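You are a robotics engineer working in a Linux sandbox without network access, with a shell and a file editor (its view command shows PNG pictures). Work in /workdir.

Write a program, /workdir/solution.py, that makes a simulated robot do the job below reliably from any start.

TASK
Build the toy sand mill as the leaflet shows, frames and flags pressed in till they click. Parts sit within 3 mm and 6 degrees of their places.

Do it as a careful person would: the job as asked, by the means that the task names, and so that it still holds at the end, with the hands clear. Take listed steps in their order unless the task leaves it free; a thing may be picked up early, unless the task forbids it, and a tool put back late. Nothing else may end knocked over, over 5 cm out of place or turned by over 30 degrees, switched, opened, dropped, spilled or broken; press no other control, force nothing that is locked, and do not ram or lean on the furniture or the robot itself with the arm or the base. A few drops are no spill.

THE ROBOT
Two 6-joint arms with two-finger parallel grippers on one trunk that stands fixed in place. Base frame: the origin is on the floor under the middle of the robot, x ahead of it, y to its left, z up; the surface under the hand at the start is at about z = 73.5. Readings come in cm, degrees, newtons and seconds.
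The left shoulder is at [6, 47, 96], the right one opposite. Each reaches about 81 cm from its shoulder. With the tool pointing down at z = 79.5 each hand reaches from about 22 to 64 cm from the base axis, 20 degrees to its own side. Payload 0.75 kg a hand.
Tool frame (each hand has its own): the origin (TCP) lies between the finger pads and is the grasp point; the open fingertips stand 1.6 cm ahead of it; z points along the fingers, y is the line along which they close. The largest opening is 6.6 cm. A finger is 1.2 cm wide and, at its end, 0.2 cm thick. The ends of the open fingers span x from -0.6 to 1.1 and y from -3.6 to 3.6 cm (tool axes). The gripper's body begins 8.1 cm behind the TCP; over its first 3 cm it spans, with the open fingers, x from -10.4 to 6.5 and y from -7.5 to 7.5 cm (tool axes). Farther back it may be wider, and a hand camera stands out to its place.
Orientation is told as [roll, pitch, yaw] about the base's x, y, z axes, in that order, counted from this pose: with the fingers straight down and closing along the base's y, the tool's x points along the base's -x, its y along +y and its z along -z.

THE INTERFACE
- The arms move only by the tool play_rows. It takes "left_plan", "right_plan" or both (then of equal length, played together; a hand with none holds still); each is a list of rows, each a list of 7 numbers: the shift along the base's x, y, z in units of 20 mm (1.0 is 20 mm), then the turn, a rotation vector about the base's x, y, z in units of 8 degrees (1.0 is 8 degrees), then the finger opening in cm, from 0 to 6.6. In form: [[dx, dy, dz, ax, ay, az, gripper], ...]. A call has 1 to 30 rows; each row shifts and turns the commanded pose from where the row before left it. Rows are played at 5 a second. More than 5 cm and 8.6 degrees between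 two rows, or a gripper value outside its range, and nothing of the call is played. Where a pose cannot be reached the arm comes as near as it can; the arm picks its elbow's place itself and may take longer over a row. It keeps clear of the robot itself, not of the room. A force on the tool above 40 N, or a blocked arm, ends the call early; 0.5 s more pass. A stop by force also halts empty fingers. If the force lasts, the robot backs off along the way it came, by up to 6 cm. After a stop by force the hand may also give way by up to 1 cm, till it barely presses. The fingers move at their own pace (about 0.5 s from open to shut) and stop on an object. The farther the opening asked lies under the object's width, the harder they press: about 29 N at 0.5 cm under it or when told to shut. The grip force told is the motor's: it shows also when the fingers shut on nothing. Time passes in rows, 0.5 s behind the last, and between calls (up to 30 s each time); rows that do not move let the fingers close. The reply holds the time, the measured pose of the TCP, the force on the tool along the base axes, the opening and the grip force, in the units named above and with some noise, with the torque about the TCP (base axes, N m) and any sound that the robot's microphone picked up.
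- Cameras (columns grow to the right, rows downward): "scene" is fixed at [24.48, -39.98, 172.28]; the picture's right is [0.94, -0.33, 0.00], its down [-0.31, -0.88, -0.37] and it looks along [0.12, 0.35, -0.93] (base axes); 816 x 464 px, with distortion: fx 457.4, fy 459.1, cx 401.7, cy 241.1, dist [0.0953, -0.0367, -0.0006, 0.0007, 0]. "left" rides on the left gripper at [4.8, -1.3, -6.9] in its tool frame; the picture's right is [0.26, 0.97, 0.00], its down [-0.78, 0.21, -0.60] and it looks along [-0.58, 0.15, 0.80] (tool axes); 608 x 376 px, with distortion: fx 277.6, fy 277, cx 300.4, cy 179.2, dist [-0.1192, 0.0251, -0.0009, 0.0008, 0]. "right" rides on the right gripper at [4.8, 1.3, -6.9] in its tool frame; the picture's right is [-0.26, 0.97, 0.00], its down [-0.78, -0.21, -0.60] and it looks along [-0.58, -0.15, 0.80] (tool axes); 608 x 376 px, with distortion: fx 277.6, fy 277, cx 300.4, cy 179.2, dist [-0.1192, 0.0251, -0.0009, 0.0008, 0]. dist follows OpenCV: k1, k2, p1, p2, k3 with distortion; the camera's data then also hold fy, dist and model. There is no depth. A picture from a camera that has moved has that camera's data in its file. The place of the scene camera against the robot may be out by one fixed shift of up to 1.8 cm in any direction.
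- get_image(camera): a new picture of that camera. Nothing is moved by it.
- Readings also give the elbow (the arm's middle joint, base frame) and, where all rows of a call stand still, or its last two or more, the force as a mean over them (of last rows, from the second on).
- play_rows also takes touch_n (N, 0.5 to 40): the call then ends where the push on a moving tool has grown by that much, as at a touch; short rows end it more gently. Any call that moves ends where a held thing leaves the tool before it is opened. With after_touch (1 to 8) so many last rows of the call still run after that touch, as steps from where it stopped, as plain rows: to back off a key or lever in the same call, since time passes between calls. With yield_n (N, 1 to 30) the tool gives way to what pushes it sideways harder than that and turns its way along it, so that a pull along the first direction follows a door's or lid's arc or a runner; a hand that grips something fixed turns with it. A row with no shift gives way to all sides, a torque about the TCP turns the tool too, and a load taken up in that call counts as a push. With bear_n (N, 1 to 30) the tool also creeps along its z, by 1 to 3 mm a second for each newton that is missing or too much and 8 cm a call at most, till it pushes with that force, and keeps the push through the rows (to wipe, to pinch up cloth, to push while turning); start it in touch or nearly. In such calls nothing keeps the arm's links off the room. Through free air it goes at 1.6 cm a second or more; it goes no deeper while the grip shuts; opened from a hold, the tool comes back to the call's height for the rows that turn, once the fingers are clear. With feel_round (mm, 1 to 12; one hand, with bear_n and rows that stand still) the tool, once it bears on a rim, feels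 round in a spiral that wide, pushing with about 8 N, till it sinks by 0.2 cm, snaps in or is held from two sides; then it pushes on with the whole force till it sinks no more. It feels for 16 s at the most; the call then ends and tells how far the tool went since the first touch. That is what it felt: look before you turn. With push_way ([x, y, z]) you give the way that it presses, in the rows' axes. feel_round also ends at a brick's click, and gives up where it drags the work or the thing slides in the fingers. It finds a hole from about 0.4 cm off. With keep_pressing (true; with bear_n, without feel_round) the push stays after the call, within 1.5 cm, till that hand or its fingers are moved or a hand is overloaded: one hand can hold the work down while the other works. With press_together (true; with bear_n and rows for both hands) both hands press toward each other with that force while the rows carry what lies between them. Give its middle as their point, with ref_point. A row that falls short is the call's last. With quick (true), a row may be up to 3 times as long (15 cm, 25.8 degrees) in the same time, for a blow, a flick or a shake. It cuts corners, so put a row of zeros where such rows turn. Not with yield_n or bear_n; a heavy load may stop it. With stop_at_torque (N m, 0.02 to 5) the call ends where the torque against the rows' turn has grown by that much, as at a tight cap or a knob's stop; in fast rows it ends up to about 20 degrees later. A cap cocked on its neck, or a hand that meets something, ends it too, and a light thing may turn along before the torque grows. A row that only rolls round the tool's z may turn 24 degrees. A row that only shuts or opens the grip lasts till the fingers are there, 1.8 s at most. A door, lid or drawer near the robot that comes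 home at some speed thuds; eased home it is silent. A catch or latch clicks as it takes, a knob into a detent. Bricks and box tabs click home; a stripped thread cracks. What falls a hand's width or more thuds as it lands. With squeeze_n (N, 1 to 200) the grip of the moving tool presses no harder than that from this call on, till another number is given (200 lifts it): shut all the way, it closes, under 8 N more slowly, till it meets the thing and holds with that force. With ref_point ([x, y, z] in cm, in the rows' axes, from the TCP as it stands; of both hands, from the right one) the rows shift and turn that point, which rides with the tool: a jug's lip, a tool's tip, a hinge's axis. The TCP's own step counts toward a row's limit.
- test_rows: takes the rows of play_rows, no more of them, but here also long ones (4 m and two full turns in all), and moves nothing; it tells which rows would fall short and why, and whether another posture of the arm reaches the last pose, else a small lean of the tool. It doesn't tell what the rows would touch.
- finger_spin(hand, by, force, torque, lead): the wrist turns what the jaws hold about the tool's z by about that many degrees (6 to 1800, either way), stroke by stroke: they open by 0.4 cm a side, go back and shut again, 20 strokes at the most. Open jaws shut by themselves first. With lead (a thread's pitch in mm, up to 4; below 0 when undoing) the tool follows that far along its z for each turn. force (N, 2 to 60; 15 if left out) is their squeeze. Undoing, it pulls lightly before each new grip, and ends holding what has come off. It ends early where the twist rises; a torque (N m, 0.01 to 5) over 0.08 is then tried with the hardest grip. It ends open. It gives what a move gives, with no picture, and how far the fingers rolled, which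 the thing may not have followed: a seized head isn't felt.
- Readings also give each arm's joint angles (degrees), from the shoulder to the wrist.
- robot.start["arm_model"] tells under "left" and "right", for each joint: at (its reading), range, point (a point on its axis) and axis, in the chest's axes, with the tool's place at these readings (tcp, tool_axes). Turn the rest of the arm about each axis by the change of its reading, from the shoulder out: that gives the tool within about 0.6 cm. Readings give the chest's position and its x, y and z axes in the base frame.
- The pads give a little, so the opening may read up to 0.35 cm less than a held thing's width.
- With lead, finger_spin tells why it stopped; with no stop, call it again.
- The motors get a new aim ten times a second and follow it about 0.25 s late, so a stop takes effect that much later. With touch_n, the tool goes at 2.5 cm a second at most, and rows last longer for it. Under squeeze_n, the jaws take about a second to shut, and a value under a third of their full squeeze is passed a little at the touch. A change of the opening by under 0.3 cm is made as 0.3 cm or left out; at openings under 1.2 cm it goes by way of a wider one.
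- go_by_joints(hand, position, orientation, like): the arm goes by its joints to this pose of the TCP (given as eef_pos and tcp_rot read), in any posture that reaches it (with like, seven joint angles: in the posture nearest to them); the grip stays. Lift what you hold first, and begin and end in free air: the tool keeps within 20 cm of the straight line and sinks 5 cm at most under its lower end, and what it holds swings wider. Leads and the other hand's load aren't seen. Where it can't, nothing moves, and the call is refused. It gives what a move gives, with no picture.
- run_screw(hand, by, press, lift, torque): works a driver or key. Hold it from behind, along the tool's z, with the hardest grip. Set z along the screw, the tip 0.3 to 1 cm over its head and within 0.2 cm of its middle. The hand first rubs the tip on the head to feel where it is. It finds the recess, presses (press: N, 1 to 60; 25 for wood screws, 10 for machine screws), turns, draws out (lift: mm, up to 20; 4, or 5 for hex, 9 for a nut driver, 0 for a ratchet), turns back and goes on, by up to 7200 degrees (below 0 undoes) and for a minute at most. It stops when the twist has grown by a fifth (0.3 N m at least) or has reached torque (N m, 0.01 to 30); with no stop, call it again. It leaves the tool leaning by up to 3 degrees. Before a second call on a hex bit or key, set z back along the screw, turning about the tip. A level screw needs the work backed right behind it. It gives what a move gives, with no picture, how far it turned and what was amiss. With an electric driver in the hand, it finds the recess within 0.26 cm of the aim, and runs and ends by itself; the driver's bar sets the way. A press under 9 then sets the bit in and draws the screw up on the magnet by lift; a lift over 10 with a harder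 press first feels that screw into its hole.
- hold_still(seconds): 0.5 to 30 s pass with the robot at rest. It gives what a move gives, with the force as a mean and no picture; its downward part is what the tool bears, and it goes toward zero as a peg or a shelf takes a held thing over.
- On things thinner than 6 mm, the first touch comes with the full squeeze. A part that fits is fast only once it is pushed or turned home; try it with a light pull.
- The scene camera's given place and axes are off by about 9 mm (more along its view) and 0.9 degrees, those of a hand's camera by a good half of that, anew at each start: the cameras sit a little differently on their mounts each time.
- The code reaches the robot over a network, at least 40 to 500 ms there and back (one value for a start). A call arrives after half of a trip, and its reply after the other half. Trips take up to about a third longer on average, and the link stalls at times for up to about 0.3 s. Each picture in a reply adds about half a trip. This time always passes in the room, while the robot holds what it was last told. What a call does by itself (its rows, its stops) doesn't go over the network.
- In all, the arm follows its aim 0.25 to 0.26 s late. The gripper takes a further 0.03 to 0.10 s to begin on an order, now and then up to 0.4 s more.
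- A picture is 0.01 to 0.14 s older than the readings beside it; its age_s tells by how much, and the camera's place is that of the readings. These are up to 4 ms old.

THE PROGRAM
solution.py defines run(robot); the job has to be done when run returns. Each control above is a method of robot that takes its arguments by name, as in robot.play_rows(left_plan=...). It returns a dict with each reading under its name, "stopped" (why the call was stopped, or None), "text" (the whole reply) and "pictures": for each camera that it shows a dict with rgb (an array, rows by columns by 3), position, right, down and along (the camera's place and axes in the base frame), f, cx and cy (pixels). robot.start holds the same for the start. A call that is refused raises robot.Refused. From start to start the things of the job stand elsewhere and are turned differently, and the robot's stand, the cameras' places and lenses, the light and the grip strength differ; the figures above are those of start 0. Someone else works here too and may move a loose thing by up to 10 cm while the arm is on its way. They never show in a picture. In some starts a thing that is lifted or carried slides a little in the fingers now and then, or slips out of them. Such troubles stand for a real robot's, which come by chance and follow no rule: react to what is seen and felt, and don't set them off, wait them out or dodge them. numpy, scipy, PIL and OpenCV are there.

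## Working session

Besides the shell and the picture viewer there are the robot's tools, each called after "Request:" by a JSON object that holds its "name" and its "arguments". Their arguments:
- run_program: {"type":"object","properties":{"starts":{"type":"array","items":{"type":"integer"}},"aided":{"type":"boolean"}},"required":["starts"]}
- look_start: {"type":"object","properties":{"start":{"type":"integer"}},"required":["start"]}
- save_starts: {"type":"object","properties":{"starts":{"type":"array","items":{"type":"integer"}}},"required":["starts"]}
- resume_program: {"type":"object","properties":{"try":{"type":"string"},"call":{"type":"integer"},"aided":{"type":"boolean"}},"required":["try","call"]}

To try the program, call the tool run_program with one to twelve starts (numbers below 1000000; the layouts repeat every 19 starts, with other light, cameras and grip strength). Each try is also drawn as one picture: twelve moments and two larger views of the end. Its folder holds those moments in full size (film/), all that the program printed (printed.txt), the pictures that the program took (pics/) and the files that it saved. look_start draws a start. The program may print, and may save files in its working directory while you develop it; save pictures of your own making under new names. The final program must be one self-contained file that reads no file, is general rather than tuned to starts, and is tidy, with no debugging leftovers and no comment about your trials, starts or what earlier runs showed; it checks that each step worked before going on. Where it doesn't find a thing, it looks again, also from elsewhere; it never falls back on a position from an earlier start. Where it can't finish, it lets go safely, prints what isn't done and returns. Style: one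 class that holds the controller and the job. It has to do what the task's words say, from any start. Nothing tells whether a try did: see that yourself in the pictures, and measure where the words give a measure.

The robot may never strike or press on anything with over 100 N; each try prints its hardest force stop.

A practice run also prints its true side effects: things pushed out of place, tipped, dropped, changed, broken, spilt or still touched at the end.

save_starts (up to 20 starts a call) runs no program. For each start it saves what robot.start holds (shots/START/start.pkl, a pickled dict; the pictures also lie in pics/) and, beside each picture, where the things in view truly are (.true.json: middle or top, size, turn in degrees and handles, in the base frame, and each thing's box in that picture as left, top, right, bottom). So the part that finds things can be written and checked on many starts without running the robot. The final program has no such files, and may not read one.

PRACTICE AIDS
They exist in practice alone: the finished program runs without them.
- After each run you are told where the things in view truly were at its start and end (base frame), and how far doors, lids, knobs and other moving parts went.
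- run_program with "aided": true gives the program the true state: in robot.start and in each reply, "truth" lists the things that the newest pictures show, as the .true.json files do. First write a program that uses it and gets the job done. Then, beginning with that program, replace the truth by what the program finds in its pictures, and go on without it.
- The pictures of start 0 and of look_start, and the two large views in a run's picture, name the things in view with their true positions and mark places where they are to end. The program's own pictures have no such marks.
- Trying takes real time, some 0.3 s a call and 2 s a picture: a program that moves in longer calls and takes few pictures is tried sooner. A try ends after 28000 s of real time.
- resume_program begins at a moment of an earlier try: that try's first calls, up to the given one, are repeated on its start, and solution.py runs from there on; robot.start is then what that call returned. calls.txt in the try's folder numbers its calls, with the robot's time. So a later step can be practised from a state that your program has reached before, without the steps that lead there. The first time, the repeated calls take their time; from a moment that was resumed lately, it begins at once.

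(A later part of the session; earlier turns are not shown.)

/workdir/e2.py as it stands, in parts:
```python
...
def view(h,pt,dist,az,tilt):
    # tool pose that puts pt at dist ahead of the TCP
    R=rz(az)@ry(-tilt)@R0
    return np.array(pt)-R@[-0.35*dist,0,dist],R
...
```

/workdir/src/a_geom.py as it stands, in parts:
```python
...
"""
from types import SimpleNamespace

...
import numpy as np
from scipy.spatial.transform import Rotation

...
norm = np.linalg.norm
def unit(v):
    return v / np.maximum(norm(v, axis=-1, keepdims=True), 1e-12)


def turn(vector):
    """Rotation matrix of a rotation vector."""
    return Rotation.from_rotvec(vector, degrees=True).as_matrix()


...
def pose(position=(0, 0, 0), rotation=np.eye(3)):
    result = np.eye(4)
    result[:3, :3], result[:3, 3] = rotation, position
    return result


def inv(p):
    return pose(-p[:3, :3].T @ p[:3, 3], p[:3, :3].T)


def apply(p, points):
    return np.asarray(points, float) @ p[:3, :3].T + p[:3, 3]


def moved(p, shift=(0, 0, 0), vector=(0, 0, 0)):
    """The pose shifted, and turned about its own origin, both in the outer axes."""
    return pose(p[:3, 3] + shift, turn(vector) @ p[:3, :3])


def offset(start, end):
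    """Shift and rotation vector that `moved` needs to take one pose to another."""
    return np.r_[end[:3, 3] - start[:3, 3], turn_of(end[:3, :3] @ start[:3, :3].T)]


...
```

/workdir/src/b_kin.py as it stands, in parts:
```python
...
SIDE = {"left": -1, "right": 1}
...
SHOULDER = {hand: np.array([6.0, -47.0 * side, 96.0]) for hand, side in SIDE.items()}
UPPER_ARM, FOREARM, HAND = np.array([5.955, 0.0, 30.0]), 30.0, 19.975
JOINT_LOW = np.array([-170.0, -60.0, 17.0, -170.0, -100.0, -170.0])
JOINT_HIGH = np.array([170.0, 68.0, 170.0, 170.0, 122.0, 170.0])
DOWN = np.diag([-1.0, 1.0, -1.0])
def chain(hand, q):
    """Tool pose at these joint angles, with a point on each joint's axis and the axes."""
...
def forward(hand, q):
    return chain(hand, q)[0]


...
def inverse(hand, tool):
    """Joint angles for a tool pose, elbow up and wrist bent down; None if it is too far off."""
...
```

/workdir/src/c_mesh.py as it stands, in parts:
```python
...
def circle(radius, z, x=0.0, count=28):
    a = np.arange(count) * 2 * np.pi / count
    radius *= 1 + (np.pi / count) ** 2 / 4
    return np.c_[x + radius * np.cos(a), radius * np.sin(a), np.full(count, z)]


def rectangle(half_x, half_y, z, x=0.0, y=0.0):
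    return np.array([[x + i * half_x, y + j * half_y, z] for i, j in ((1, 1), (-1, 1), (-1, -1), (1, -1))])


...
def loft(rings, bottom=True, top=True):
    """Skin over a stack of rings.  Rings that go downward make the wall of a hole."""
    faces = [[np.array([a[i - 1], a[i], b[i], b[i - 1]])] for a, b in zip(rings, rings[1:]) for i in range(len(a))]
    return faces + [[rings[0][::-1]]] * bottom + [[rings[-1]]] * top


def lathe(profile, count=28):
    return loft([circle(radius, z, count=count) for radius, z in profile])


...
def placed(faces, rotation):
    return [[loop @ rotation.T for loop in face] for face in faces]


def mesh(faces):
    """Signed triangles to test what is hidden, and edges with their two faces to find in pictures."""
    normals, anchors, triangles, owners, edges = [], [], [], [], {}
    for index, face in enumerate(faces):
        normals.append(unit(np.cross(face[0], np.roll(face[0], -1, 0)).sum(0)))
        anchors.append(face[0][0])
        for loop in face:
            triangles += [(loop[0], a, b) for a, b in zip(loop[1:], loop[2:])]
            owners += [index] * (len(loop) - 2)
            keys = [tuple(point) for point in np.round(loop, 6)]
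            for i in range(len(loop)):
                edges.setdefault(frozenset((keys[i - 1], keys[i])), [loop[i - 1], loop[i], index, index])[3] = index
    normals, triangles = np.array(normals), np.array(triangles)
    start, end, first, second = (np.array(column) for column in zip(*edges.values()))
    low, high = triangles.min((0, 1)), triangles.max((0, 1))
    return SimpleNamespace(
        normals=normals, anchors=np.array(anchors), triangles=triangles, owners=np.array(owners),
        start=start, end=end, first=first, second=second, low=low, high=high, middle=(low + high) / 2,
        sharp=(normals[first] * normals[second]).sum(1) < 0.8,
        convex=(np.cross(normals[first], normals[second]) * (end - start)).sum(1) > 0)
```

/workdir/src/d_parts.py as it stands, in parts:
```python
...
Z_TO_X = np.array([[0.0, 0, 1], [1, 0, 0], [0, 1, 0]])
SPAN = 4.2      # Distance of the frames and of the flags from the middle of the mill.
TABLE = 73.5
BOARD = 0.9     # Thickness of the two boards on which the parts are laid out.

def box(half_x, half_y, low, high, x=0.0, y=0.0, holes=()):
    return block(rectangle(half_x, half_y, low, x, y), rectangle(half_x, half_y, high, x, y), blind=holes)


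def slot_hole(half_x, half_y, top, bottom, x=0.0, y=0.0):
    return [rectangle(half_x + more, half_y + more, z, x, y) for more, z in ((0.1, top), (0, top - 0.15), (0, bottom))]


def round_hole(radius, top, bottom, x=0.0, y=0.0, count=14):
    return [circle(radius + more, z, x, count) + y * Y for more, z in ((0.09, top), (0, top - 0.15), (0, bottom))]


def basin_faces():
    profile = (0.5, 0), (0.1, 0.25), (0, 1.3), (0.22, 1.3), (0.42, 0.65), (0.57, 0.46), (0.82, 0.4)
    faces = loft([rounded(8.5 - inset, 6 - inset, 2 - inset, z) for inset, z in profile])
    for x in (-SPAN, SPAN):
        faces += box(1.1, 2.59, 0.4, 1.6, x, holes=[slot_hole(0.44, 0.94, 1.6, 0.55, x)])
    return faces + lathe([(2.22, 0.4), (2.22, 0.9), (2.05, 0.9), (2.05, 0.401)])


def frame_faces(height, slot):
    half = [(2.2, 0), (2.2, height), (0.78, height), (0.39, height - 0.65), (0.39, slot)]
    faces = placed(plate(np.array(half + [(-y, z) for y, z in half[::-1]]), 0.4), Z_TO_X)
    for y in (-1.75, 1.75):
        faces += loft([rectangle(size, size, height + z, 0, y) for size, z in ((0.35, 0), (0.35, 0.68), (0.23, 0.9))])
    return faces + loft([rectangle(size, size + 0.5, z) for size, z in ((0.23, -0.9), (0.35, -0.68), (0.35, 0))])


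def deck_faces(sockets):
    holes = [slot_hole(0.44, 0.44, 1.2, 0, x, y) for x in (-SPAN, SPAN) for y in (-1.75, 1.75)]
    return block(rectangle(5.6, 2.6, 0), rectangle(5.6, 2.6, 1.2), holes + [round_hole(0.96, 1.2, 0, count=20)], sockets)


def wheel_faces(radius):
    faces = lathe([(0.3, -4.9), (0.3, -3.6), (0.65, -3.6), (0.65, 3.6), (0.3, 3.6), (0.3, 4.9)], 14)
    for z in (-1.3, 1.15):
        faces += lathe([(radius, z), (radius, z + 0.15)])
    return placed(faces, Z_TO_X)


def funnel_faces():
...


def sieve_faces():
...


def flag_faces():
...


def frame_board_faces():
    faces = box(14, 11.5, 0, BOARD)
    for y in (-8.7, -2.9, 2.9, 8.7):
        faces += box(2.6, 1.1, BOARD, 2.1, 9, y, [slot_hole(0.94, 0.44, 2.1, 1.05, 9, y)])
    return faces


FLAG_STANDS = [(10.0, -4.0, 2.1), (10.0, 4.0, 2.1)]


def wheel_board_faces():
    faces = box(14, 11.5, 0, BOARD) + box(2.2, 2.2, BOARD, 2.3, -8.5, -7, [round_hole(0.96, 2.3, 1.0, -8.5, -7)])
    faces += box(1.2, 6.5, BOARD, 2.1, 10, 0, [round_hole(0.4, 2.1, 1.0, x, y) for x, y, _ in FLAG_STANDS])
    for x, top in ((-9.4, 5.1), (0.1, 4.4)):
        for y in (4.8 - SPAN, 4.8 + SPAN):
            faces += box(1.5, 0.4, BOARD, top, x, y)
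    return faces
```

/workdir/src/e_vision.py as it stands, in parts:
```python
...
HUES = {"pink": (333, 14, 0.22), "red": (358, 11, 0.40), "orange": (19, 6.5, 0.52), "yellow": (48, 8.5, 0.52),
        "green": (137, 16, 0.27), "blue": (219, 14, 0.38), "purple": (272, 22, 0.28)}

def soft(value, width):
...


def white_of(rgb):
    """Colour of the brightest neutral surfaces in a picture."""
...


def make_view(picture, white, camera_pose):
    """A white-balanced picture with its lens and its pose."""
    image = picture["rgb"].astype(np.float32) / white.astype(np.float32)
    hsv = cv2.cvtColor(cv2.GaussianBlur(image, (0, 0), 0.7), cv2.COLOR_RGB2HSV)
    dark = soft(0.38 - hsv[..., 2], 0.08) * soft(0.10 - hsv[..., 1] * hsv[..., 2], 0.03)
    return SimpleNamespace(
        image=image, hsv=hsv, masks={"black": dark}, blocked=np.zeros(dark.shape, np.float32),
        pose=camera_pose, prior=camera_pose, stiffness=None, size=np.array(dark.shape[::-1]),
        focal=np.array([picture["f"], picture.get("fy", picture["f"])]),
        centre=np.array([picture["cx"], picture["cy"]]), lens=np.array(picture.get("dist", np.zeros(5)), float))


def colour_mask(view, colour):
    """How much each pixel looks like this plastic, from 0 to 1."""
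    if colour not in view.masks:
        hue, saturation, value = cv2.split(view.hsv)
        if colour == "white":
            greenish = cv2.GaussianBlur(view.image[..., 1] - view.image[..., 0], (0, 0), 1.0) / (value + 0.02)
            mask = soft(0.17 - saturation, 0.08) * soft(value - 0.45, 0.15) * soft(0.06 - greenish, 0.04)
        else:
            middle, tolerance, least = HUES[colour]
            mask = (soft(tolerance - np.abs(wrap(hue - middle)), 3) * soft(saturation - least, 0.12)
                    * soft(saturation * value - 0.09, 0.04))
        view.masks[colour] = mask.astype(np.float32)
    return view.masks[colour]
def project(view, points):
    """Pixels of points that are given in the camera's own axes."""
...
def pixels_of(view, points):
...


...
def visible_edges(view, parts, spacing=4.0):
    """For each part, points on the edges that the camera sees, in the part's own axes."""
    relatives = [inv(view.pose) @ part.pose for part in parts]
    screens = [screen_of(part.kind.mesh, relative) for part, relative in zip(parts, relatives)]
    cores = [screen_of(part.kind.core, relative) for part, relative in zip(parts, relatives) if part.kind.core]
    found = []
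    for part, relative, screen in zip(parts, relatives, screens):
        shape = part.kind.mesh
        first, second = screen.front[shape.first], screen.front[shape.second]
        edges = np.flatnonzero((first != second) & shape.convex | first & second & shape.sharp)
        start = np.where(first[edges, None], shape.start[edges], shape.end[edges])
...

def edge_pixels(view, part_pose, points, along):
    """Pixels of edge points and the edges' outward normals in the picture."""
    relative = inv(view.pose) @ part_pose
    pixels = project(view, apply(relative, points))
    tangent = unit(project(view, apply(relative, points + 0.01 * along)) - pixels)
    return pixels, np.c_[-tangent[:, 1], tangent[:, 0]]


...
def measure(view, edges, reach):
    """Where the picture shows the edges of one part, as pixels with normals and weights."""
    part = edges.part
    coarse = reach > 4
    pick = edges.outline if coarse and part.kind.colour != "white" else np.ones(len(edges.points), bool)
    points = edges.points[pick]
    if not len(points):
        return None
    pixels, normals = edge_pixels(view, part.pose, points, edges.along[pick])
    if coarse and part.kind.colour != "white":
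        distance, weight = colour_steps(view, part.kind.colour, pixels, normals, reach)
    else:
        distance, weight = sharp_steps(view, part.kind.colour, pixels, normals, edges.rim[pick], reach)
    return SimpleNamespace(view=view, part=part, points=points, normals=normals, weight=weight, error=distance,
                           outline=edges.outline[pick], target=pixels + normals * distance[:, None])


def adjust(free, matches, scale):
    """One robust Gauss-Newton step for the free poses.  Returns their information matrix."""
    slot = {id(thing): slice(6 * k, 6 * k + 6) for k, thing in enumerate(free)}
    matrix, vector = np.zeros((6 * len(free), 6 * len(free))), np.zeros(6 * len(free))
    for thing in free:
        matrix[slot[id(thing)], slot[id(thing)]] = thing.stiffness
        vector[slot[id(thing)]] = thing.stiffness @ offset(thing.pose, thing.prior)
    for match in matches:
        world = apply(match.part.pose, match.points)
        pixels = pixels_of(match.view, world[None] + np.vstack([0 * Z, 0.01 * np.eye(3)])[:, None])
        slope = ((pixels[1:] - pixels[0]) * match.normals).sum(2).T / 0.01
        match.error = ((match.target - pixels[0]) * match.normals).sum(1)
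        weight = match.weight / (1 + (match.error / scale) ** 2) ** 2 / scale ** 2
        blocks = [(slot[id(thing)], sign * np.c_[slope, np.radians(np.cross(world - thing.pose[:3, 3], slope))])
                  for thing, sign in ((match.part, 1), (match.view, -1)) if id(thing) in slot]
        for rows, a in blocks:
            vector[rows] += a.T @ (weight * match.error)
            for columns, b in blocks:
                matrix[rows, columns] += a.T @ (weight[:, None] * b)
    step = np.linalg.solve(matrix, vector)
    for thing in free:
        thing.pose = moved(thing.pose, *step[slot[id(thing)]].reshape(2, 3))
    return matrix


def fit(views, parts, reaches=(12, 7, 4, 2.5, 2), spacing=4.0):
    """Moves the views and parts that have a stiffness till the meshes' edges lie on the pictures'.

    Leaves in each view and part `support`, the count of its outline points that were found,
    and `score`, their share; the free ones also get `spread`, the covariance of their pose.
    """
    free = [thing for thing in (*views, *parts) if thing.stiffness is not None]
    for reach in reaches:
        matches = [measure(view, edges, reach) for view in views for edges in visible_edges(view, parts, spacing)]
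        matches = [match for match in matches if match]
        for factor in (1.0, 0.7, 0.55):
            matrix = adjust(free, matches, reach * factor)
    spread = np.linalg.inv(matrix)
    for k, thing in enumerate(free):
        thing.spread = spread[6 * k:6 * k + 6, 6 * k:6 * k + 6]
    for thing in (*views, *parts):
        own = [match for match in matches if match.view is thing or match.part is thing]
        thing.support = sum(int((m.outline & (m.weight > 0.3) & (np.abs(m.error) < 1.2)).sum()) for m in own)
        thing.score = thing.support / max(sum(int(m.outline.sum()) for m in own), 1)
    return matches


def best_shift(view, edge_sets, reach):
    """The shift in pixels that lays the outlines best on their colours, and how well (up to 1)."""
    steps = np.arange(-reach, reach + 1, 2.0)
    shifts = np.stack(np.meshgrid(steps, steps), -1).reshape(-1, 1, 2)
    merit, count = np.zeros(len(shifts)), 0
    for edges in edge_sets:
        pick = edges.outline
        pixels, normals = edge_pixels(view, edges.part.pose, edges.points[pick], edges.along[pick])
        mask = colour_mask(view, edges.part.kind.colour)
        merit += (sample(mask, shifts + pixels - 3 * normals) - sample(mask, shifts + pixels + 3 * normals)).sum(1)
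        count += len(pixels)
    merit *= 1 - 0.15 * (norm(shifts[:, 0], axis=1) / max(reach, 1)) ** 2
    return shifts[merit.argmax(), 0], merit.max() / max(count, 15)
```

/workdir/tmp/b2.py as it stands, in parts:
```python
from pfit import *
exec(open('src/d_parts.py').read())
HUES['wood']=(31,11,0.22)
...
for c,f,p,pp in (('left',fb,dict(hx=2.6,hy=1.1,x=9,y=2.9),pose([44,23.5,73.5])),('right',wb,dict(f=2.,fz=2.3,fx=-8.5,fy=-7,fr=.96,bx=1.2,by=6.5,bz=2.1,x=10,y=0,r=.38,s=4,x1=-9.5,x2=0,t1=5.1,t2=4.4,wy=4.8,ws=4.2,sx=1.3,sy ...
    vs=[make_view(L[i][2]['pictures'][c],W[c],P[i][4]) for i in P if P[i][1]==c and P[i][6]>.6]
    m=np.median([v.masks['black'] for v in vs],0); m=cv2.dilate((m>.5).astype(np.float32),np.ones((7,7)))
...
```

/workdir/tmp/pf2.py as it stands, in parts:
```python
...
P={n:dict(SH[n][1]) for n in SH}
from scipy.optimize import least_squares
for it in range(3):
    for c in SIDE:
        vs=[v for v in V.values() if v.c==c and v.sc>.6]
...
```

View /workdir/tmp/m.png

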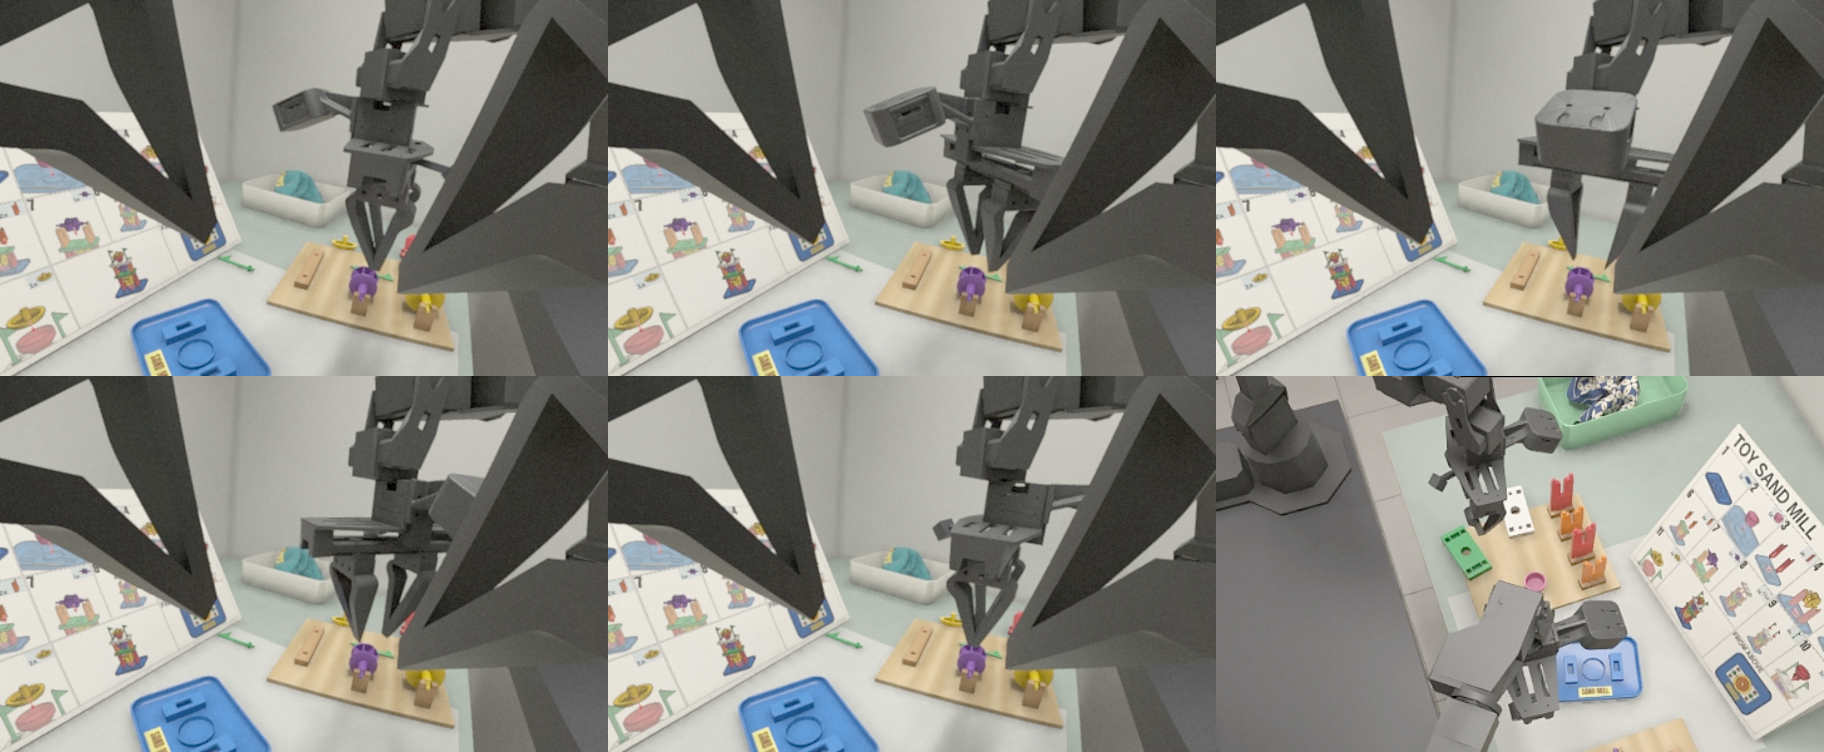

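```bash
cd /workdir && python - <<'E'
import re
def sub(f,a,b):
    s=open(f).read(); assert s.count(a)==1,(f,a,s.count(a)); open(f,'w').write(s.replace(a,b))
sub('src/a_geom.py','return Rotation.from_rotvec(vector, degrees=True).as_matrix()','return cv2.Rodrigues(np.radians(np.asarray(vector, float)))[0]')
sub('src/a_geom.py','from scipy.spatial.transform','from scipy.optimize import least_squares\nfrom scipy.spatial import cKDTree\nfrom scipy.spatial.transform')
sub('src/c_mesh.py','''        normals=normals, anchors''','''        corners=np.vstack([face[0] for face in faces]), cuts=np.cumsum([0] + [len(face[0]) for face in faces]),
        normals=normals, anchors''')
s=open('src/c_mesh.py').read().rstrip()+'''


def cloud_of(faces, spacing=0.3):
    """Points all over the faces, to keep the hands clear of them."""
    points = []
    for outline, *_ in faces:
        for a, b in zip(outline, np.roll(outline, -1, 0)):
            points.append(np.linspace(a, b, int(norm(b - a) / spacing) + 2))
        first = unit(outline[1] - outline[0])
        axes = np.array([first, np.cross(unit(np.cross(outline, np.roll(outline, -1, 0)).sum(0)), first)])
        flat = ((outline - outline[0]) @ axes.T).astype(np.float32)
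        grid = np.stack(np.meshgrid(*map(np.arange, flat.min(0), flat.max(0), (spacing, spacing))), -1).reshape(-1, 2)
        inside = np.array([cv2.pointPolygonTest(flat, point, False) > 0 for point in grid.tolist()], bool)
        points.append(outline[0] + grid[inside] @ axes)
    return thinned(np.vstack(points), 0.8 * spacing)


def thinned(points, spacing):
    return points[np.unique(np.round(points / spacing), axis=0, return_index=True)[1]]


'''
open('src/c_mesh.py','w').write(s)
s=open('src/d_parts.py').read()
s=s[:s.index('def frame_board_faces')]+'''def frame_board_faces():
    faces = box(*BOARD_HALF, 0, BOARD)
    for y in (-8.7, -2.9, 2.9, 8.7):
        faces += box(2.5, 1.2, BOARD, 2.1, 9, y)
    return faces


def wheel_board_faces():
    faces = box(*BOARD_HALF, 0, BOARD) + box(2, 2, BOARD, 2.3, -8.5, -7, [round_hole(0.97, 2.3, 1, -8.5, -7)])
    faces += box(1.2, 6.5, BOARD, 2.1, 10, 0, [round_hole(0.36, z, 1, x, y) for x, y, z in FLAG_STANDS])
    for x, top in ((-9.5, 5.1), (0, 4.4)):
        for y in (4.8 - SPAN, 4.8 + SPAN):
            faces += box(1.2, 0.4, BOARD, top, x, y)
    return faces


def grip(point, yaw, tilt, depth, width, cost=0.0):
    """A way to hold a part: the pads close on `point`, which lies `depth` behind the fingertips.

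    With no yaw they close along the part's y, and a tilt lowers the hand's camera.
    """
    tool = pose(point, attitude(yaw, tilt)) @ pose((-0.3, 0, depth - FINGERTIP))
    return SimpleNamespace(tool=tool, width=width, cost=cost + (tilt / 35) ** 2)


def kind(name, colour, faces, grips=(), entry=0.9, foot=-0.9, axis=None, flips=True, rests=(), core=None, clicks=False):
    """What there is to know of one kind of part.

    entry: how far it sinks into its place.  foot: height of what enters first.
    axis: about which it is round.  flips: whether half a turn about its z leaves it the same.
    rests: rotation vectors of the ways it can lie other than upright.  core: a mesh that hides.
    """
    spins = [np.eye(3)] if axis is None else [turn(axis * spin) for spin in range(0, 360, 15)]
    twins = spins + [spin @ turn(180 * Z) for spin in spins if flips and axis is not Z]
    return SimpleNamespace(
        name=name, colour=colour, mesh=mesh(faces), cloud=cloud_of(faces), core=core and mesh(core), grips=grips,
        entry=entry, foot=foot * Z, axis=axis, flips=flips, twins=[pose(rotation=twin) for twin in twins],
        rests=[0 * Z, *rests], clicks=clicks)


def frame_kind(colour, height, slot):
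    grips = [grip((height - 1.3) * Z, 0, tilt, 1.0, 4.4) for tilt in range(-45, 46, 5)]
    grips += [grip((height - 2.0) * Z, 0, tilt, 0.1, 4.4) for tilt in (-60, -50, 50, 60)]
    return kind(colour + " frame", colour, frame_faces(height, slot), grips, rests=[90 * Y, 90 * X], clicks=True)


def deck_kind(colour, sockets):
    grips = [grip((x, 0, 0.75), 0, tilt, 0.45, 5.2, abs(x)) for tilt in range(-40, 41, 5) for x in (0, -1.5, 1.5)]
    return kind(colour + " deck", colour, deck_faces(sockets), grips, foot=0, rests=[180 * X, 90 * X])


def wheel_kind(colour, radius, entry):
    grips = [grip((radius - 1.1) * Z, 90, 0, 0.4 * radius - 0.5, 2.6)]
    core = placed(lathe([(radius - 0.1, -1.15), (radius - 0.1, 1.15)]), Z_TO_X)
    return kind(colour + " wheel", colour, wheel_faces(radius), grips, entry, 0, X, rests=[12 * radius * Y], core=core)


TILTS = range(-40, 41, 10)
KINDS = {each.name: each for each in (
    kind("frame board", "wood", frame_board_faces(), flips=False),
    kind("wheel board", "wood", wheel_board_faces(), flips=False),
    kind("basin", "blue", basin_faces(), entry=1.0, foot=0, grips=[
        grip((SPAN, 0, 1.2), yaw, tilt, 0.45, width, width / 10)
        for yaw, width in ((0, 5.2), (180, 5.2), (90, 2.2), (-90, 2.2)) for tilt in TILTS]),
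    kind("cup", "pink", lathe([(1.78, 0), (2.1, 1.8), (1.86, 1.8), (1.62, 0.32)]), entry=0.5, foot=0, axis=Z,
         rests=[180 * X, 80 * X], grips=[grip(1.6 * Z, 0, tilt, 0.7, 4.2) for tilt in TILTS]),
    frame_kind("red", 8.0, 4.4),
    frame_kind("orange", 5.8, 2.55),
    deck_kind("green", [slot_hole(0.44, 0.94, 1.2, 0.2, x) for x in (-SPAN, SPAN)]),
    deck_kind("white", [round_hole(0.36, 1.2, 0.2, x) for x in (-SPAN, SPAN)]),
    wheel_kind("yellow", 3.0, 3.6),
    wheel_kind("purple", 2.3, 3.25),
    kind("funnel", "red", funnel_faces(), entry=1.1, foot=-1.1, axis=Z, rests=[60 * X, 90 * X, 180 * X],
         grips=[grip(3.35 * Z, 0, tilt, 0.7, 5.8) for tilt in range(-60, 61, 10)]),
    kind("sieve", "yellow", sieve_faces(), entry=0.8, foot=-0.8, axis=Z, rests=[145 * X],
         grips=[grip(1.3 * Z, 0, tilt, 0.6, 1.2) for tilt in TILTS]),
    kind("flag", "green", flag_faces(), flips=False, rests=[92 * X, -92 * X], clicks=True, grips=[
        grip(height * Z, yaw, tilt, 0.25, 0.6, height / 3)
        for height in (2.2, 3.4) for yaw in range(0, 360, 15) for tilt in (-55, -45, -35, 35, 45, 55)]),
)}

# The leaflet's steps: each part with its place in the basin's axes.  The basin's label is at -y.
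LEAFLET = (("cup", 0.4), ("red frame", 1.6), ("yellow wheel", 6.3), ("green deck", 9.6), ("orange frame", 10.8),
           ("purple wheel", 13.65), ("white deck", 16.6), ("flag", 17.8), ("funnel", 17.8), ("sieve", 21.8))


def thing(its_kind, its_pose, base=None):
    """A part or a board.  If it rides on a base, the basin or a hand, its pose is in the base's axes."""
    return SimpleNamespace(kind=its_kind, pose=its_pose, prior=its_pose, stiffness=None, base=base, hand=None)


def carrier_of(part, view=None):
    """Pose of what the part rides on, now or at the time of a view."""
    if part.base is None:
        return np.eye(4)
    return view.tools[part.base.hand] if view and part.base.hand else part.base.pose


def place_of(part, view=None):
    return carrier_of(part, view) @ part.pose


def middle_of(part):
    return apply(place_of(part), part.kind.mesh.middle)


def attach(part, base):
    place = place_of(part)
    part.base = base
    part.pose = inv(carrier_of(part)) @ place


'''
s=s.replace("BOARD = 0.9     # Thickness of the two boards on which the parts are laid out.","BOARD, BOARD_HALF = 0.9, (14, 11.5)     # The two boards on which the parts are laid out.")
open('src/d_parts.py','w').write(s)

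s=open('src/b_kin.py').read().rstrip()+'''


def attitude(yaw, tilt=0.0):
    """The tool pointing down, then leaning so that its fingers point to the heading `yaw`."""
    return turn(Z * yaw) @ turn(-Y * tilt) @ DOWN


def posture(hand, tool):
    """Joint angles for a tool pose if the arm can take it with some room to spare, else None."""
    q = inverse(hand, tool)
    return q if q is not None and (JOINT_LOW < q).all() and (q < JOINT_HIGH).all() else None


def strain(q):
    """How awkward a posture is: a stretched elbow, a straight wrist, much roll."""
    if q is None:
        return np.inf
    return (max(50 - q[2], 0) / 16) ** 2 + (max(35 - q[4], 0) / 18) ** 2 + (q[3] / 110) ** 2 + (q[5] / 140) ** 4


def raised(hand, tool, height):
    """The tool pose swung up about the shoulder by about that height, which keeps it in reach."""
    wrist = tool[:3, 3] - HAND * tool[:3, 2] - SHOULDER[hand]
    return moved(tool, turn(unit(np.cross(wrist, Z)) * np.degrees(height / norm(wrist))) @ wrist - wrist)


def joint_path(hand, stops, step):
    """Joint angles through these stops, so close that the tool goes about `step` from one to the next."""
    path = []
    for a, b in zip(stops, stops[1:]):
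        poses = [forward(hand, q) for q in np.linspace(a, b, 5)]
        shift, rotation = sum(norm(offset(*pair).reshape(2, 3), axis=1) for pair in zip(poses, poses[1:]))
        path += list(np.linspace(a, b, int(max(shift / step, rotation / 7.5)) + 2)[1:])
    return path


'''
s=s.replace("JOINT_LOW = np.array([-170.0, -60.0, 17.0, -170.0, -100.0, -170.0])\nJOINT_HIGH = np.array([170.0, 68.0, 170.0, 170.0, 122.0, 170.0])","JOINT_LOW = np.array([-168.0, -55.0, 24.0, -168.0, 12.0, -168.0])\nJOINT_HIGH = np.array([168.0, 66.0, 165.0, 168.0, 120.0, 168.0])")
open('src/b_kin.py','w').write(s)
E
cat > src/c2_hand.py <<'E'
# ------------------------------------------------------------------------------------- hands

FINGERTIP, WIDEST = 1.6, 6.6


def finger_ring(back, side, width):
    """Cross-section of a finger, this far back from its tip."""
    low, high = max(-0.17 - 0.353 * back, -2.1), min(0.83 + 0.196 * back, 2.0)
    inner, thickness = width / 2 + min(0.095 * back, 0.5), min(0.15 + 0.35 * back, 2.3)
    return rectangle((high - low) / 2, thickness / 2, FINGERTIP - back, (low + high) / 2, side * (inner + thickness / 2))


def finger_faces(width, backs):
    return [face for side in (-1, 1) for face in loft([finger_ring(back, side, width) for back in backs])]


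@lru_cache(maxsize=None)
def hand_balls(hand, width):
    """Balls that fill the hand, in the tool's axes: rows of x, y, z, radius and the room it needs."""
    balls = [(5.4, 1.45 * SIDE[hand], -7.7, 1.5), (-4, 0, -13, 1.6), (0, 0, -13, 3.3), (0, 0, -17, 3.3)]
    balls += [(x, y, -9.3, 1.3) for x in (-1.8, 0, 1.8) for y in np.linspace(-6.3, 6.3, 7)]
    balls += [(x, y, z, 1.6) for x, z in ((-9, -11.3), (-6.8, -12.3)) for y in (-1, 1)]
    for side in (-1, 1):
        for back in (0.08, 0.35, 0.7, 1.1, 1.6, 2.2, 2.9, 3.7, 4.7, 5.9, 7.2, 8.5):
            ring = finger_ring(back, side, width)
            low, high, middle = ring.min(0), ring.max(0), ring.mean(0)
            radius = (high[1] - low[1]) / 2
            balls += [(x, *middle[1:], radius) for x in np.linspace(low[0] + radius, high[0] - radius, 3)]
    balls = np.array(balls)
    return np.c_[balls, 0.2 + 0.05 * (FINGERTIP - balls[:, 2])]


def arm_balls(hand, q, width, load=None):
    """The same in the base frame, with the forearm and with points of a held part."""
    tool, joints, _ = chain(hand, q)
    balls = hand_balls(hand, round(width, 1))
    if load is not None:
        balls = np.vstack([balls, np.c_[load, np.full((len(load), 2), 0.2)]])
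    forearm = np.c_[np.linspace(joints[3], joints[2], 6), np.full(6, 3.5), np.full(6, 1.2)]
    return np.vstack([np.c_[apply(tool, balls[:, :3]), balls[:, 3:]], forearm])


def gap_between(a, b):
    return (cdist(a[:, :3], b[:, :3]) - a[:, 3:4] - b[:, 3]).min()


E
sed -i 's/^from types import SimpleNamespace/from functools import lru_cache\nfrom types import SimpleNamespace/; s/^from scipy.spatial.transform/from scipy.spatial.distance import cdist\nfrom scipy.spatial.transform/' src/a_geom.py
python - <<'E'
import pickle
st=pickle.load(open('/workdir/shots/0/start.pkl','rb'))
print([j['range'] for j in st['arm_model']['left']['joints']] if 'joints' in st['arm_model']['left'] else st['arm_model']['left'])
print({k:v for k,v in st['pictures']['left'].items() if k!='rgb'})
E
```

```text
{'at': [52.58, 19.61, 0.0, 68.06, 0.09, 93.22, 52.39], 'range': [[-175.0, 175.0], [-104.0, 70.0], [0.0, 0.0], [2.0, 178.0], [-175.0, 175.0], [-105.0, 126.0], [-175.0, 175.0]], 'point': [[6.0, 47.0, -4.8], [6.0, 47.0, 0.0], [6.0, 47.0, 0.0], [15.53, 34.55, 26.26], [27.67, 18.68, 27.07], [33.74, 10.74, 27.48], [33.63, 10.86, 17.01]], 'axis': [[0.0, 0.0, -1.0], [0.7942, 0.6077, 0.0], [0.0, 0.0, 0.0], [0.7942, 0.6077, 0.0], [-0.6072, 0.7935, -0.0406], [0.7942, 0.6076, -0.0016], [0.0108, -0.0114, 0.9999]], 'slides': [False, False, False, False, False, False, False], 'tcp': [33.54, 10.97, 7.51], 'tool_axes': [[-0.9999, 0.0025, 0.01], [0.0026, 0.9999, 0.0114], [-0.01, 0.0114, -0.9999]]}
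{'position': array([ 28.89,   9.67, 110.48]), 'right': array([-0.2542,  0.9671,  0.0138]), 'down': array([0.7827, 0.1973, 0.5902]), 'along': array([ 0.568 ,  0.1609, -0.8071]), 'f': 277.6, 'cx': 300.4, 'cy': 179.2, 'fy': 277.0, 'dist': array([-0.1192,  0.0251, -0.0009,  0.0008,  0.    ]), 'model': 'radial', 'age_s': 0.03}
```

```bash
cd /workdir && cat > ed.py <<'E'
def sub(f,a,b):
    f='/workdir/src/'+f+'.py' if '.' not in f else f
    s=open(f).read(); assert s.count(a)==1,(f,a,s.count(a)); open(f,'w').write(s.replace(a,b))
def redef(f,name,new):
    "replace a whole def (function or method) by new text"
    import re
    f='/workdir/src/'+f+'.py' if '.' not in f else f
    L=open(f).read().split('\n'); I=[i for i,l in enumerate(L) if re.match(r'( {4})?def '+name+r'\(',l)]; assert len(I)==1,(name,I)
    i=I[0]; ind=len(L[i])-len(L[i].lstrip()); j=i+1
    while j<len(L) and (not L[j].strip() or len(L[j])-len(L[j].lstrip())>ind): j+=1
    if new:
        while not L[j-1].strip(): j-=1
    open(f,'w').write('\n'.join(L[:i]+(new.strip('\n').split('\n') if new else [])+L[j:]))
E
python - <<'E'
from ed import *
sub('e_vision','"purple": (272, 22, 0.28)}','"purple": (272, 22, 0.28), "wood": (31, 11, 0.22)}')
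sub('e_vision','relatives = [inv(view.pose) @ part.pose for part in parts]','relatives = [inv(view.pose) @ place_of(part, view) for part in parts]')
sub('e_vision','pixels, normals = edge_pixels(view, part.pose, points, edges.along[pick])','pixels, normals = edge_pixels(view, part, points, edges.along[pick])')
sub('e_vision','def edge_pixels(view, part_pose, points, along):','def edge_pixels(view, part, points, along):')
sub('e_vision','relative = inv(view.pose) @ part_pose','relative = inv(view.pose) @ place_of(part, view)')
sub('e_vision','edge_pixels(view, edges.part.pose, edges','edge_pixels(view, edges.part, edges')
redef('e_vision','adjust','''
def adjust(free, matches, scale):
    """One robust Gauss-Newton step for the free poses.  Returns their information matrix."""
    slot = {id(each): slice(6 * k, 6 * k + 6) for k, each in enumerate(free)}
    matrix, vector = np.zeros((6 * len(free), 6 * len(free))), np.zeros(6 * len(free))
    for each in free:
        matrix[slot[id(each)], slot[id(each)]] = each.stiffness
        vector[slot[id(each)]] = each.stiffness @ offset(each.pose, each.prior)
    for match in matches:
        view, part = match.view, match.part
        world = apply(place_of(part, view), match.points)
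        pixels = pixels_of(view, world[None] + np.vstack([0 * Z, 0.01 * np.eye(3)])[:, None])
        slope = ((pixels[1:] - pixels[0]) * match.normals).sum(2).T / 0.01
        match.error = ((match.target - pixels[0]) * match.normals).sum(1)
        weight = match.weight / (1 + (match.error / scale) ** 2) ** 2 / scale ** 2
        blocks = []
        for each, outer, sign in ((part, carrier_of(part, view), 1), (part.base, pose(), 1), (view, pose(), -1)):
            if id(each) in slot:
                lever = np.radians(np.cross(world - (outer @ each.pose)[:3, 3], slope))
                blocks.append((slot[id(each)], sign * np.c_[slope @ outer[:3, :3], lever @ outer[:3, :3]]))
        for rows, a in blocks:
            vector[rows] += a.T @ (weight * match.error)
            for columns, b in blocks:
                matrix[rows, columns] += a.T @ (weight[:, None] * b)
    step = np.linalg.solve(matrix, vector)
    for each in free:
        each.pose = moved(each.pose, *step[slot[id(each)]].reshape(2, 3))
    return matrix
''')
redef('e_vision','stiffness','''
def loosen(each, shift, rotation, prior=None):
    """Frees a view or a part for the next fit, with these spreads, each one number or three."""
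    each.prior = each.pose if prior is None else prior
    each.stiffness = np.diag(1 / np.r_[np.broadcast_to(shift, 3), np.broadcast_to(rotation, 3)] ** 2)
''')
redef('e_vision','fit','''
def fit(views, parts, reaches=(12, 7, 4, 2.5, 2), spacing=4.0):
    """Moves the loosened views and parts till the meshes' edges lie on those in the pictures.

    Leaves in each view and part `support`, the count of its outline points that were found,
    and `score`, their share; the loosened ones also get `spread`, the covariance of their pose.
    """
    free = [each for each in (*views, *parts) if each.stiffness is not None]
    for reach in reaches:
        matches = [measure(view, edges, reach) for view in views for edges in visible_edges(view, parts, spacing)]
        matches = [match for match in matches if match]
        for factor in (1.0, 0.7, 0.55):
            matrix = adjust(free, matches, reach * factor)
    spread = np.linalg.inv(matrix)
    for k, each in enumerate(free):
        each.spread, each.stiffness = spread[6 * k:6 * k + 6, 6 * k:6 * k + 6], None
    for each in (*views, *parts):
        own = [match for match in matches if match.view is each or match.part is each]
        each.support = sum(int((m.outline & (m.weight > 0.3) & (np.abs(m.error) < 1.2)).sum()) for m in own)
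        each.score = each.support / max(sum(int(m.outline.sum()) for m in own), 8)
    return matches
''')
redef('e_vision','make_view','''
def make_view(picture, white, camera_pose):
    """A white-balanced picture with its lens and its pose.  Large black areas are hands, and blocked."""
    image = picture["rgb"].astype(np.float32) / white.astype(np.float32)
    hsv = cv2.cvtColor(cv2.GaussianBlur(image, (0, 0), 0.7), cv2.COLOR_RGB2HSV)
    dark = soft(0.38 - hsv[..., 2], 0.08) * soft(0.10 - hsv[..., 1] * hsv[..., 2], 0.03)
    hands = cv2.erode(((dark > 0.5) & (hsv[..., 1] < 0.45)).astype(np.float32), np.ones((7, 7)))
    return SimpleNamespace(
        image=image, hsv=hsv, masks={"black": dark}, blocked=cv2.dilate(hands, np.ones((9, 9))),
        pose=camera_pose, stiffness=None, tools={}, size=np.array(dark.shape[::-1]),
        focal=np.array([picture["f"], picture.get("fy", picture["f"])]),
        centre=np.array([picture["cx"], picture["cy"]]), lens=np.array(picture.get("dist", np.zeros(5)), float))


def block_fingers(view, tool, width):
    """Marks the pixels that a hand's fingers cover."""
    for side in (-1, 1):
        rings = [apply(inv(view.pose) @ tool, finger_ring(back, side, width)) for back in range(8)]
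        for pair in zip(rings, rings[1:]):
            if np.vstack(pair)[:, 2].min() > 1:
                hull = cv2.convexHull(np.round(project(view, np.vstack(pair))).astype(np.int32))
                cv2.fillConvexPoly(view.blocked, hull, 1)
                cv2.polylines(view.blocked, [hull], True, 1, 3)
''')
E
cat > src/g_robot.py <<'E'
# --------------------------------------------------------------------------------- controller

ROW = np.array([2.0, 2, 2, 8, 8, 8])                        # One unit of each number of a row.
SAG = np.array([0, 0.45, -0.2, 0, 1.0, 0])                  # How far each joint hangs past its command.
FRICTION = np.array([0.2, 0.76, 0.36, 0.28, 0.4, 0.32])     # How far it trails a moving command.
SPRING = np.array([200.0, 246, 170, 90, 90, 60])            # Its stiffness in N m per radian.
SIGHT = {hand: unit(np.array([-0.45, -0.12 * side, 0.885])) for hand, side in SIDE.items()}   # Between the fingers.

# Poses from which the left hand sees its half of the table: x, y, z, yaw, tilt.
SURVEY = ((30, 22, 104, 0, 0), (42, 13, 101, -65, 10), (48, 36, 103, -100, -5), (31, 40, 103, -15, 5),
          (44, 36, 102, 0, -5), (42, 18, 100, 70, 0))


class MillBuilder:
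    """Drives the two arms and builds the mill with them."""

    def __init__(self, robot):
        self.robot = robot
        self.arms = {hand: self.new_arm(hand) for hand in SIDE}
        self.things, self.basin, self.boards = [], None, {}
        self.take_in(robot.start)

    # ------------------------------------------------------------------------------ readings

    @staticmethod
    def told_tool(reply, hand):
        rotation = Rotation.from_euler("xyz", reply[hand + "_tcp_rot"], degrees=True).as_matrix()
        return pose(reply[hand + "_eef_pos"], rotation @ DOWN)

    @staticmethod
    def told_camera(picture):
        axes = np.array([picture["right"], picture["down"], picture["along"]]).T
        return pose(picture["position"], Rotation.from_matrix(axes).as_matrix())

    def new_arm(self, hand):
        """An arm's state.  `bias` is what its true joint angles have more than the readings."""
        tool, picture = self.told_tool(self.robot.start, hand), self.robot.start["pictures"][hand]
        mount = inv(tool) @ self.told_camera(picture)
        return SimpleNamespace(
            hand=hand, command=pose(tool[:3, 3], DOWN), opening=WIDEST, bias=np.zeros(6), sag=SAG.copy(),
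            told_mount=mount, mount=mount, white=white_of(picture["rgb"]), load=None, grip=None)

    def set_joints(self, arm, told):
        arm.q = inverse(arm.hand, told) + arm.bias
        arm.pose = forward(arm.hand, arm.q)

    def take_in(self, reply):
        self.reply = reply
        for hand, arm in self.arms.items():
            self.set_joints(arm, self.told_tool(reply, hand))
            arm.width = reply[hand + "_width"]

    def look(self, arm, picture=None):
        """A view from this arm's camera."""
        picture = picture or self.robot.get_image(camera=arm.hand)["pictures"][arm.hand]
        self.set_joints(arm, self.told_camera(picture) @ inv(arm.told_mount))
        view = make_view(picture, arm.white, arm.pose @ arm.mount)
        view.arm, view.readings = arm, arm.q - arm.bias
        for hand, each in self.arms.items():
            view.tools[hand] = each.pose
            block_fingers(view, each.pose, each.width)
        return view

    # -------------------------------------------------------------------------------- motion

    @staticmethod
    def command_for(arm, q, way=0.0):
        """The pose to ask for so that the joints, which move the given way, end at these angles."""
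        return forward(arm.hand, q - arm.bias - arm.sag + FRICTION * np.tanh(way / 0.15))

    def play(self, arm, commands):
        """Plays a list of commanded poses, one a row."""
        rows = []
        for command in commands:
            step = offset(arm.command, command)
            count = int(max(norm(step[:3]) / 4.9, norm(step[3:]) / 8.5)) + 1
            rows += [[*(step / count / ROW).tolist(), float(arm.opening)]] * count
            arm.command = command
        for first in range(0, len(rows), 30):
            self.take_in(self.robot.play_rows(**{arm.hand + "_plan": rows[first:first + 30]}))
            if self.reply["stopped"]:
                arm.command = self.told_tool(self.reply, arm.hand)
                raise RuntimeError(f"the {arm.hand} arm stopped: {self.reply['stopped']}")

    def glide(self, arm, stops, step=2.5):
        """Moves the joints through these stops, `step` cm a row."""
        path = joint_path(arm.hand, [arm.q, *stops], step)
        self.play(arm, [self.command_for(arm, b, b - a) for a, b in zip([arm.q, *path], path)])

    def set_fingers(self, arm, opening):
        arm.opening = min(opening, WIDEST)
        self.play(arm, [arm.command] * 2)

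    def fit_mount(self, arm, views):
        """Finds where the camera truly sits on the hand, from the outlines of the fingers."""
        for view, width in views:
            fingers = thing(SimpleNamespace(mesh=mesh(finger_faces(width, (3.4, 0))), colour="black", core=None), pose())
            view.pose, view.blocked = arm.mount, 0 * view.blocked
            loosen(view, 0.5, 0.4)
            fit([view], [fingers], (30, 20, 12, 7, 5, 3, 2, 2))
            arm.mount = view.pose

    def survey_pose(self, hand, x, y, z, yaw, tilt):
        return pose((x, -3.5 - SIDE[hand] * (y + 3.5), z), attitude(-SIDE[hand] * yaw, tilt))
E
cat > dev.py <<'E'
import glob,pickle,json,sys,time,os
for _f in sorted(glob.glob('/workdir/src/*.py')): exec(compile(open(_f).read(),_f,'exec'))
exec(open('/workdir/devtools.py').read())
E
cat > devtools.py <<'E'
import glob,pickle,json,sys,time,os
np.set_printoptions(suppress=True,precision=2,linewidth=200)
NS=SimpleNamespace
NAMES={'blue mill basin':'basin','pink catch cup':'cup','large yellow wheel':'yellow wheel','small purple wheel':'purple wheel','green mill deck':'green deck','white mill deck':'white deck','red mill funnel':'funnel','yellow mill sieve':'sieve','tall red frame':'red frame','short orange frame':'orange frame','green flag':'flag','frame board':'frame board','wheel board':'wheel board'}
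def draw(view,parts,size=380,focus=None,label='',pad=12,block=False):
    E=visible_edges(view,parts,2.0)
    P=[pixels_of(view,apply(place_of(e.part,view),e.points)) for e in E]
    F=np.vstack([p for p,e in zip(P,E) if focus is None or any(e.part is f for f in focus)]+[np.zeros((0,2))])
    if not len(F): F=np.array([[0,0],view.size])
    c=(F.min(0)+F.max(0))/2; h=(F.max(0)-F.min(0)).max()/2+pad; s=-size/2/h
    im=(np.clip(view.image[...,::-1]*.85,0,1)**.8*255).astype(np.uint8)
    if block: im[...,0]=np.minimum(im[...,0]+90*view.blocked,255)
    im=cv2.warpAffine(im,np.array([[s,0,size/2-c[0]*s],[0,s,size/2-c[1]*s]]),(size,size),flags=cv2.INTER_CUBIC)
    for p,e in zip(P,E):
        for q,o in zip((p-c)*s+size/2,e.outline):
            cv2.circle(im,(int(q[0]*8),int(q[1]*8)),4,(255,255,0) if o else ((255,255,255) if e.part.kind.colour!='white' else (0,0,255)),-1,cv2.LINE_AA,3)
    cv2.putText(im,label,(4,14),0,0.45,(0,0,0),3); cv2.putText(im,label,(4,14),0,0.45,(0,255,255),1)
    return im
def sheet(ims,cols,name='/workdir/tmp/m.png'):
    ims=list(ims)
    while len(ims)%cols: ims.append(ims[0]*0)
    cv2.imwrite(name,np.vstack([np.hstack(ims[i:i+cols]) for i in range(0,len(ims),cols)]))
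def true_things(s):
    T={}
    for f in glob.glob(f'/workdir/shots/{s%19}/pics/*.true.json'):
        for t in json.load(open(f))['things']: T[t['name'],tuple(t['centre'])]=t
    return list(T.values())
E
cat > tmp/t1.py <<'E'
import time; t0=time.time()
import sys; sys.path.insert(0,'/workdir')
from dev import *
print(time.time()-t0,{k:len(v.cloud) for k,v in KINDS.items()})
L=pickle.load(open('runs/005_start14/log.pkl','rb')); fp,GR=pickle.load(open('tmp/fing.pkl','rb'))
ims=[]
for s in list(range(19))+[14]:
    st=pickle.load(open(f'shots/{s}/start.pkl','rb')); b=MillBuilder(NS(start=st))
    for h,a in b.arms.items():
        v=b.look(a,st['pictures'][h]); b.fit_mount(a,[(v,a.width)]); print(s,h[0],'%.2f'%v.score,offset(GR[s,h],a.mount),end=' ')
    print()
for h in SIDE:
    for p in SURVEY: print(h,p,posture(h,b.survey_pose(h,*p)))
for i in (83,87,93,95,96,97):
    b.take_in(L[i][3]); v=b.look(b.arms['left'],L[i][2]['pictures']['left'])
    im=(np.clip(v.image[...,::-1]*.85,0,1)**.6*255).astype(np.uint8); 
    v.blocked*=0; block_fingers(v,b.arms['left'].pose,b.arms['left'].width); im[...,0]=np.minimum(im[...,0]+70*v.blocked,255); im=im.copy()
    if i>90:
        B=arm_balls('right',b.arms['right'].q,3.); P=apply(inv(v.pose),B[:,:3])
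        for p,r in zip(P,B[:,3]): cv2.circle(im,tuple(project(v,p).astype(int).tolist()),int(r*277/norm(p)),(0,255,255))
    ims.append(im[::-1,::-1])
sheet(ims,3)
E
python tmp/t1.py
```

```text
Traceback (most recent call last):
  File "/workdir/tmp/t1.py", line 3, in <module>
    from dev import *
  File "/workdir/dev.py", line 2, in <module>
    for _f in sorted(glob.glob('/workdir/src/*.py')): exec(compile(open(_f).read(),_f,'exec'))
                                                      ~~~~^^^^^^^^^^^^^^^^^^^^^^^^^^^^^^^^^^^^
  File "/workdir/src/d_parts.py", line 124, in <module>
    kind("wheel board", "wood", wheel_board_faces(), flips=False),
                                ~~~~~~~~~~~~~~~~~^^
  File "/workdir/src/d_parts.py", line 73, in wheel_board_faces
    faces += box(1.2, 6.5, BOARD, 2.1, 10, 0, [round_hole(0.36, z, 1, x, y) for x, y, z in FLAG_STANDS])
                                                                                           ^^^^^^^^^^^
NameError: name 'FLAG_STANDS' is not defined
```

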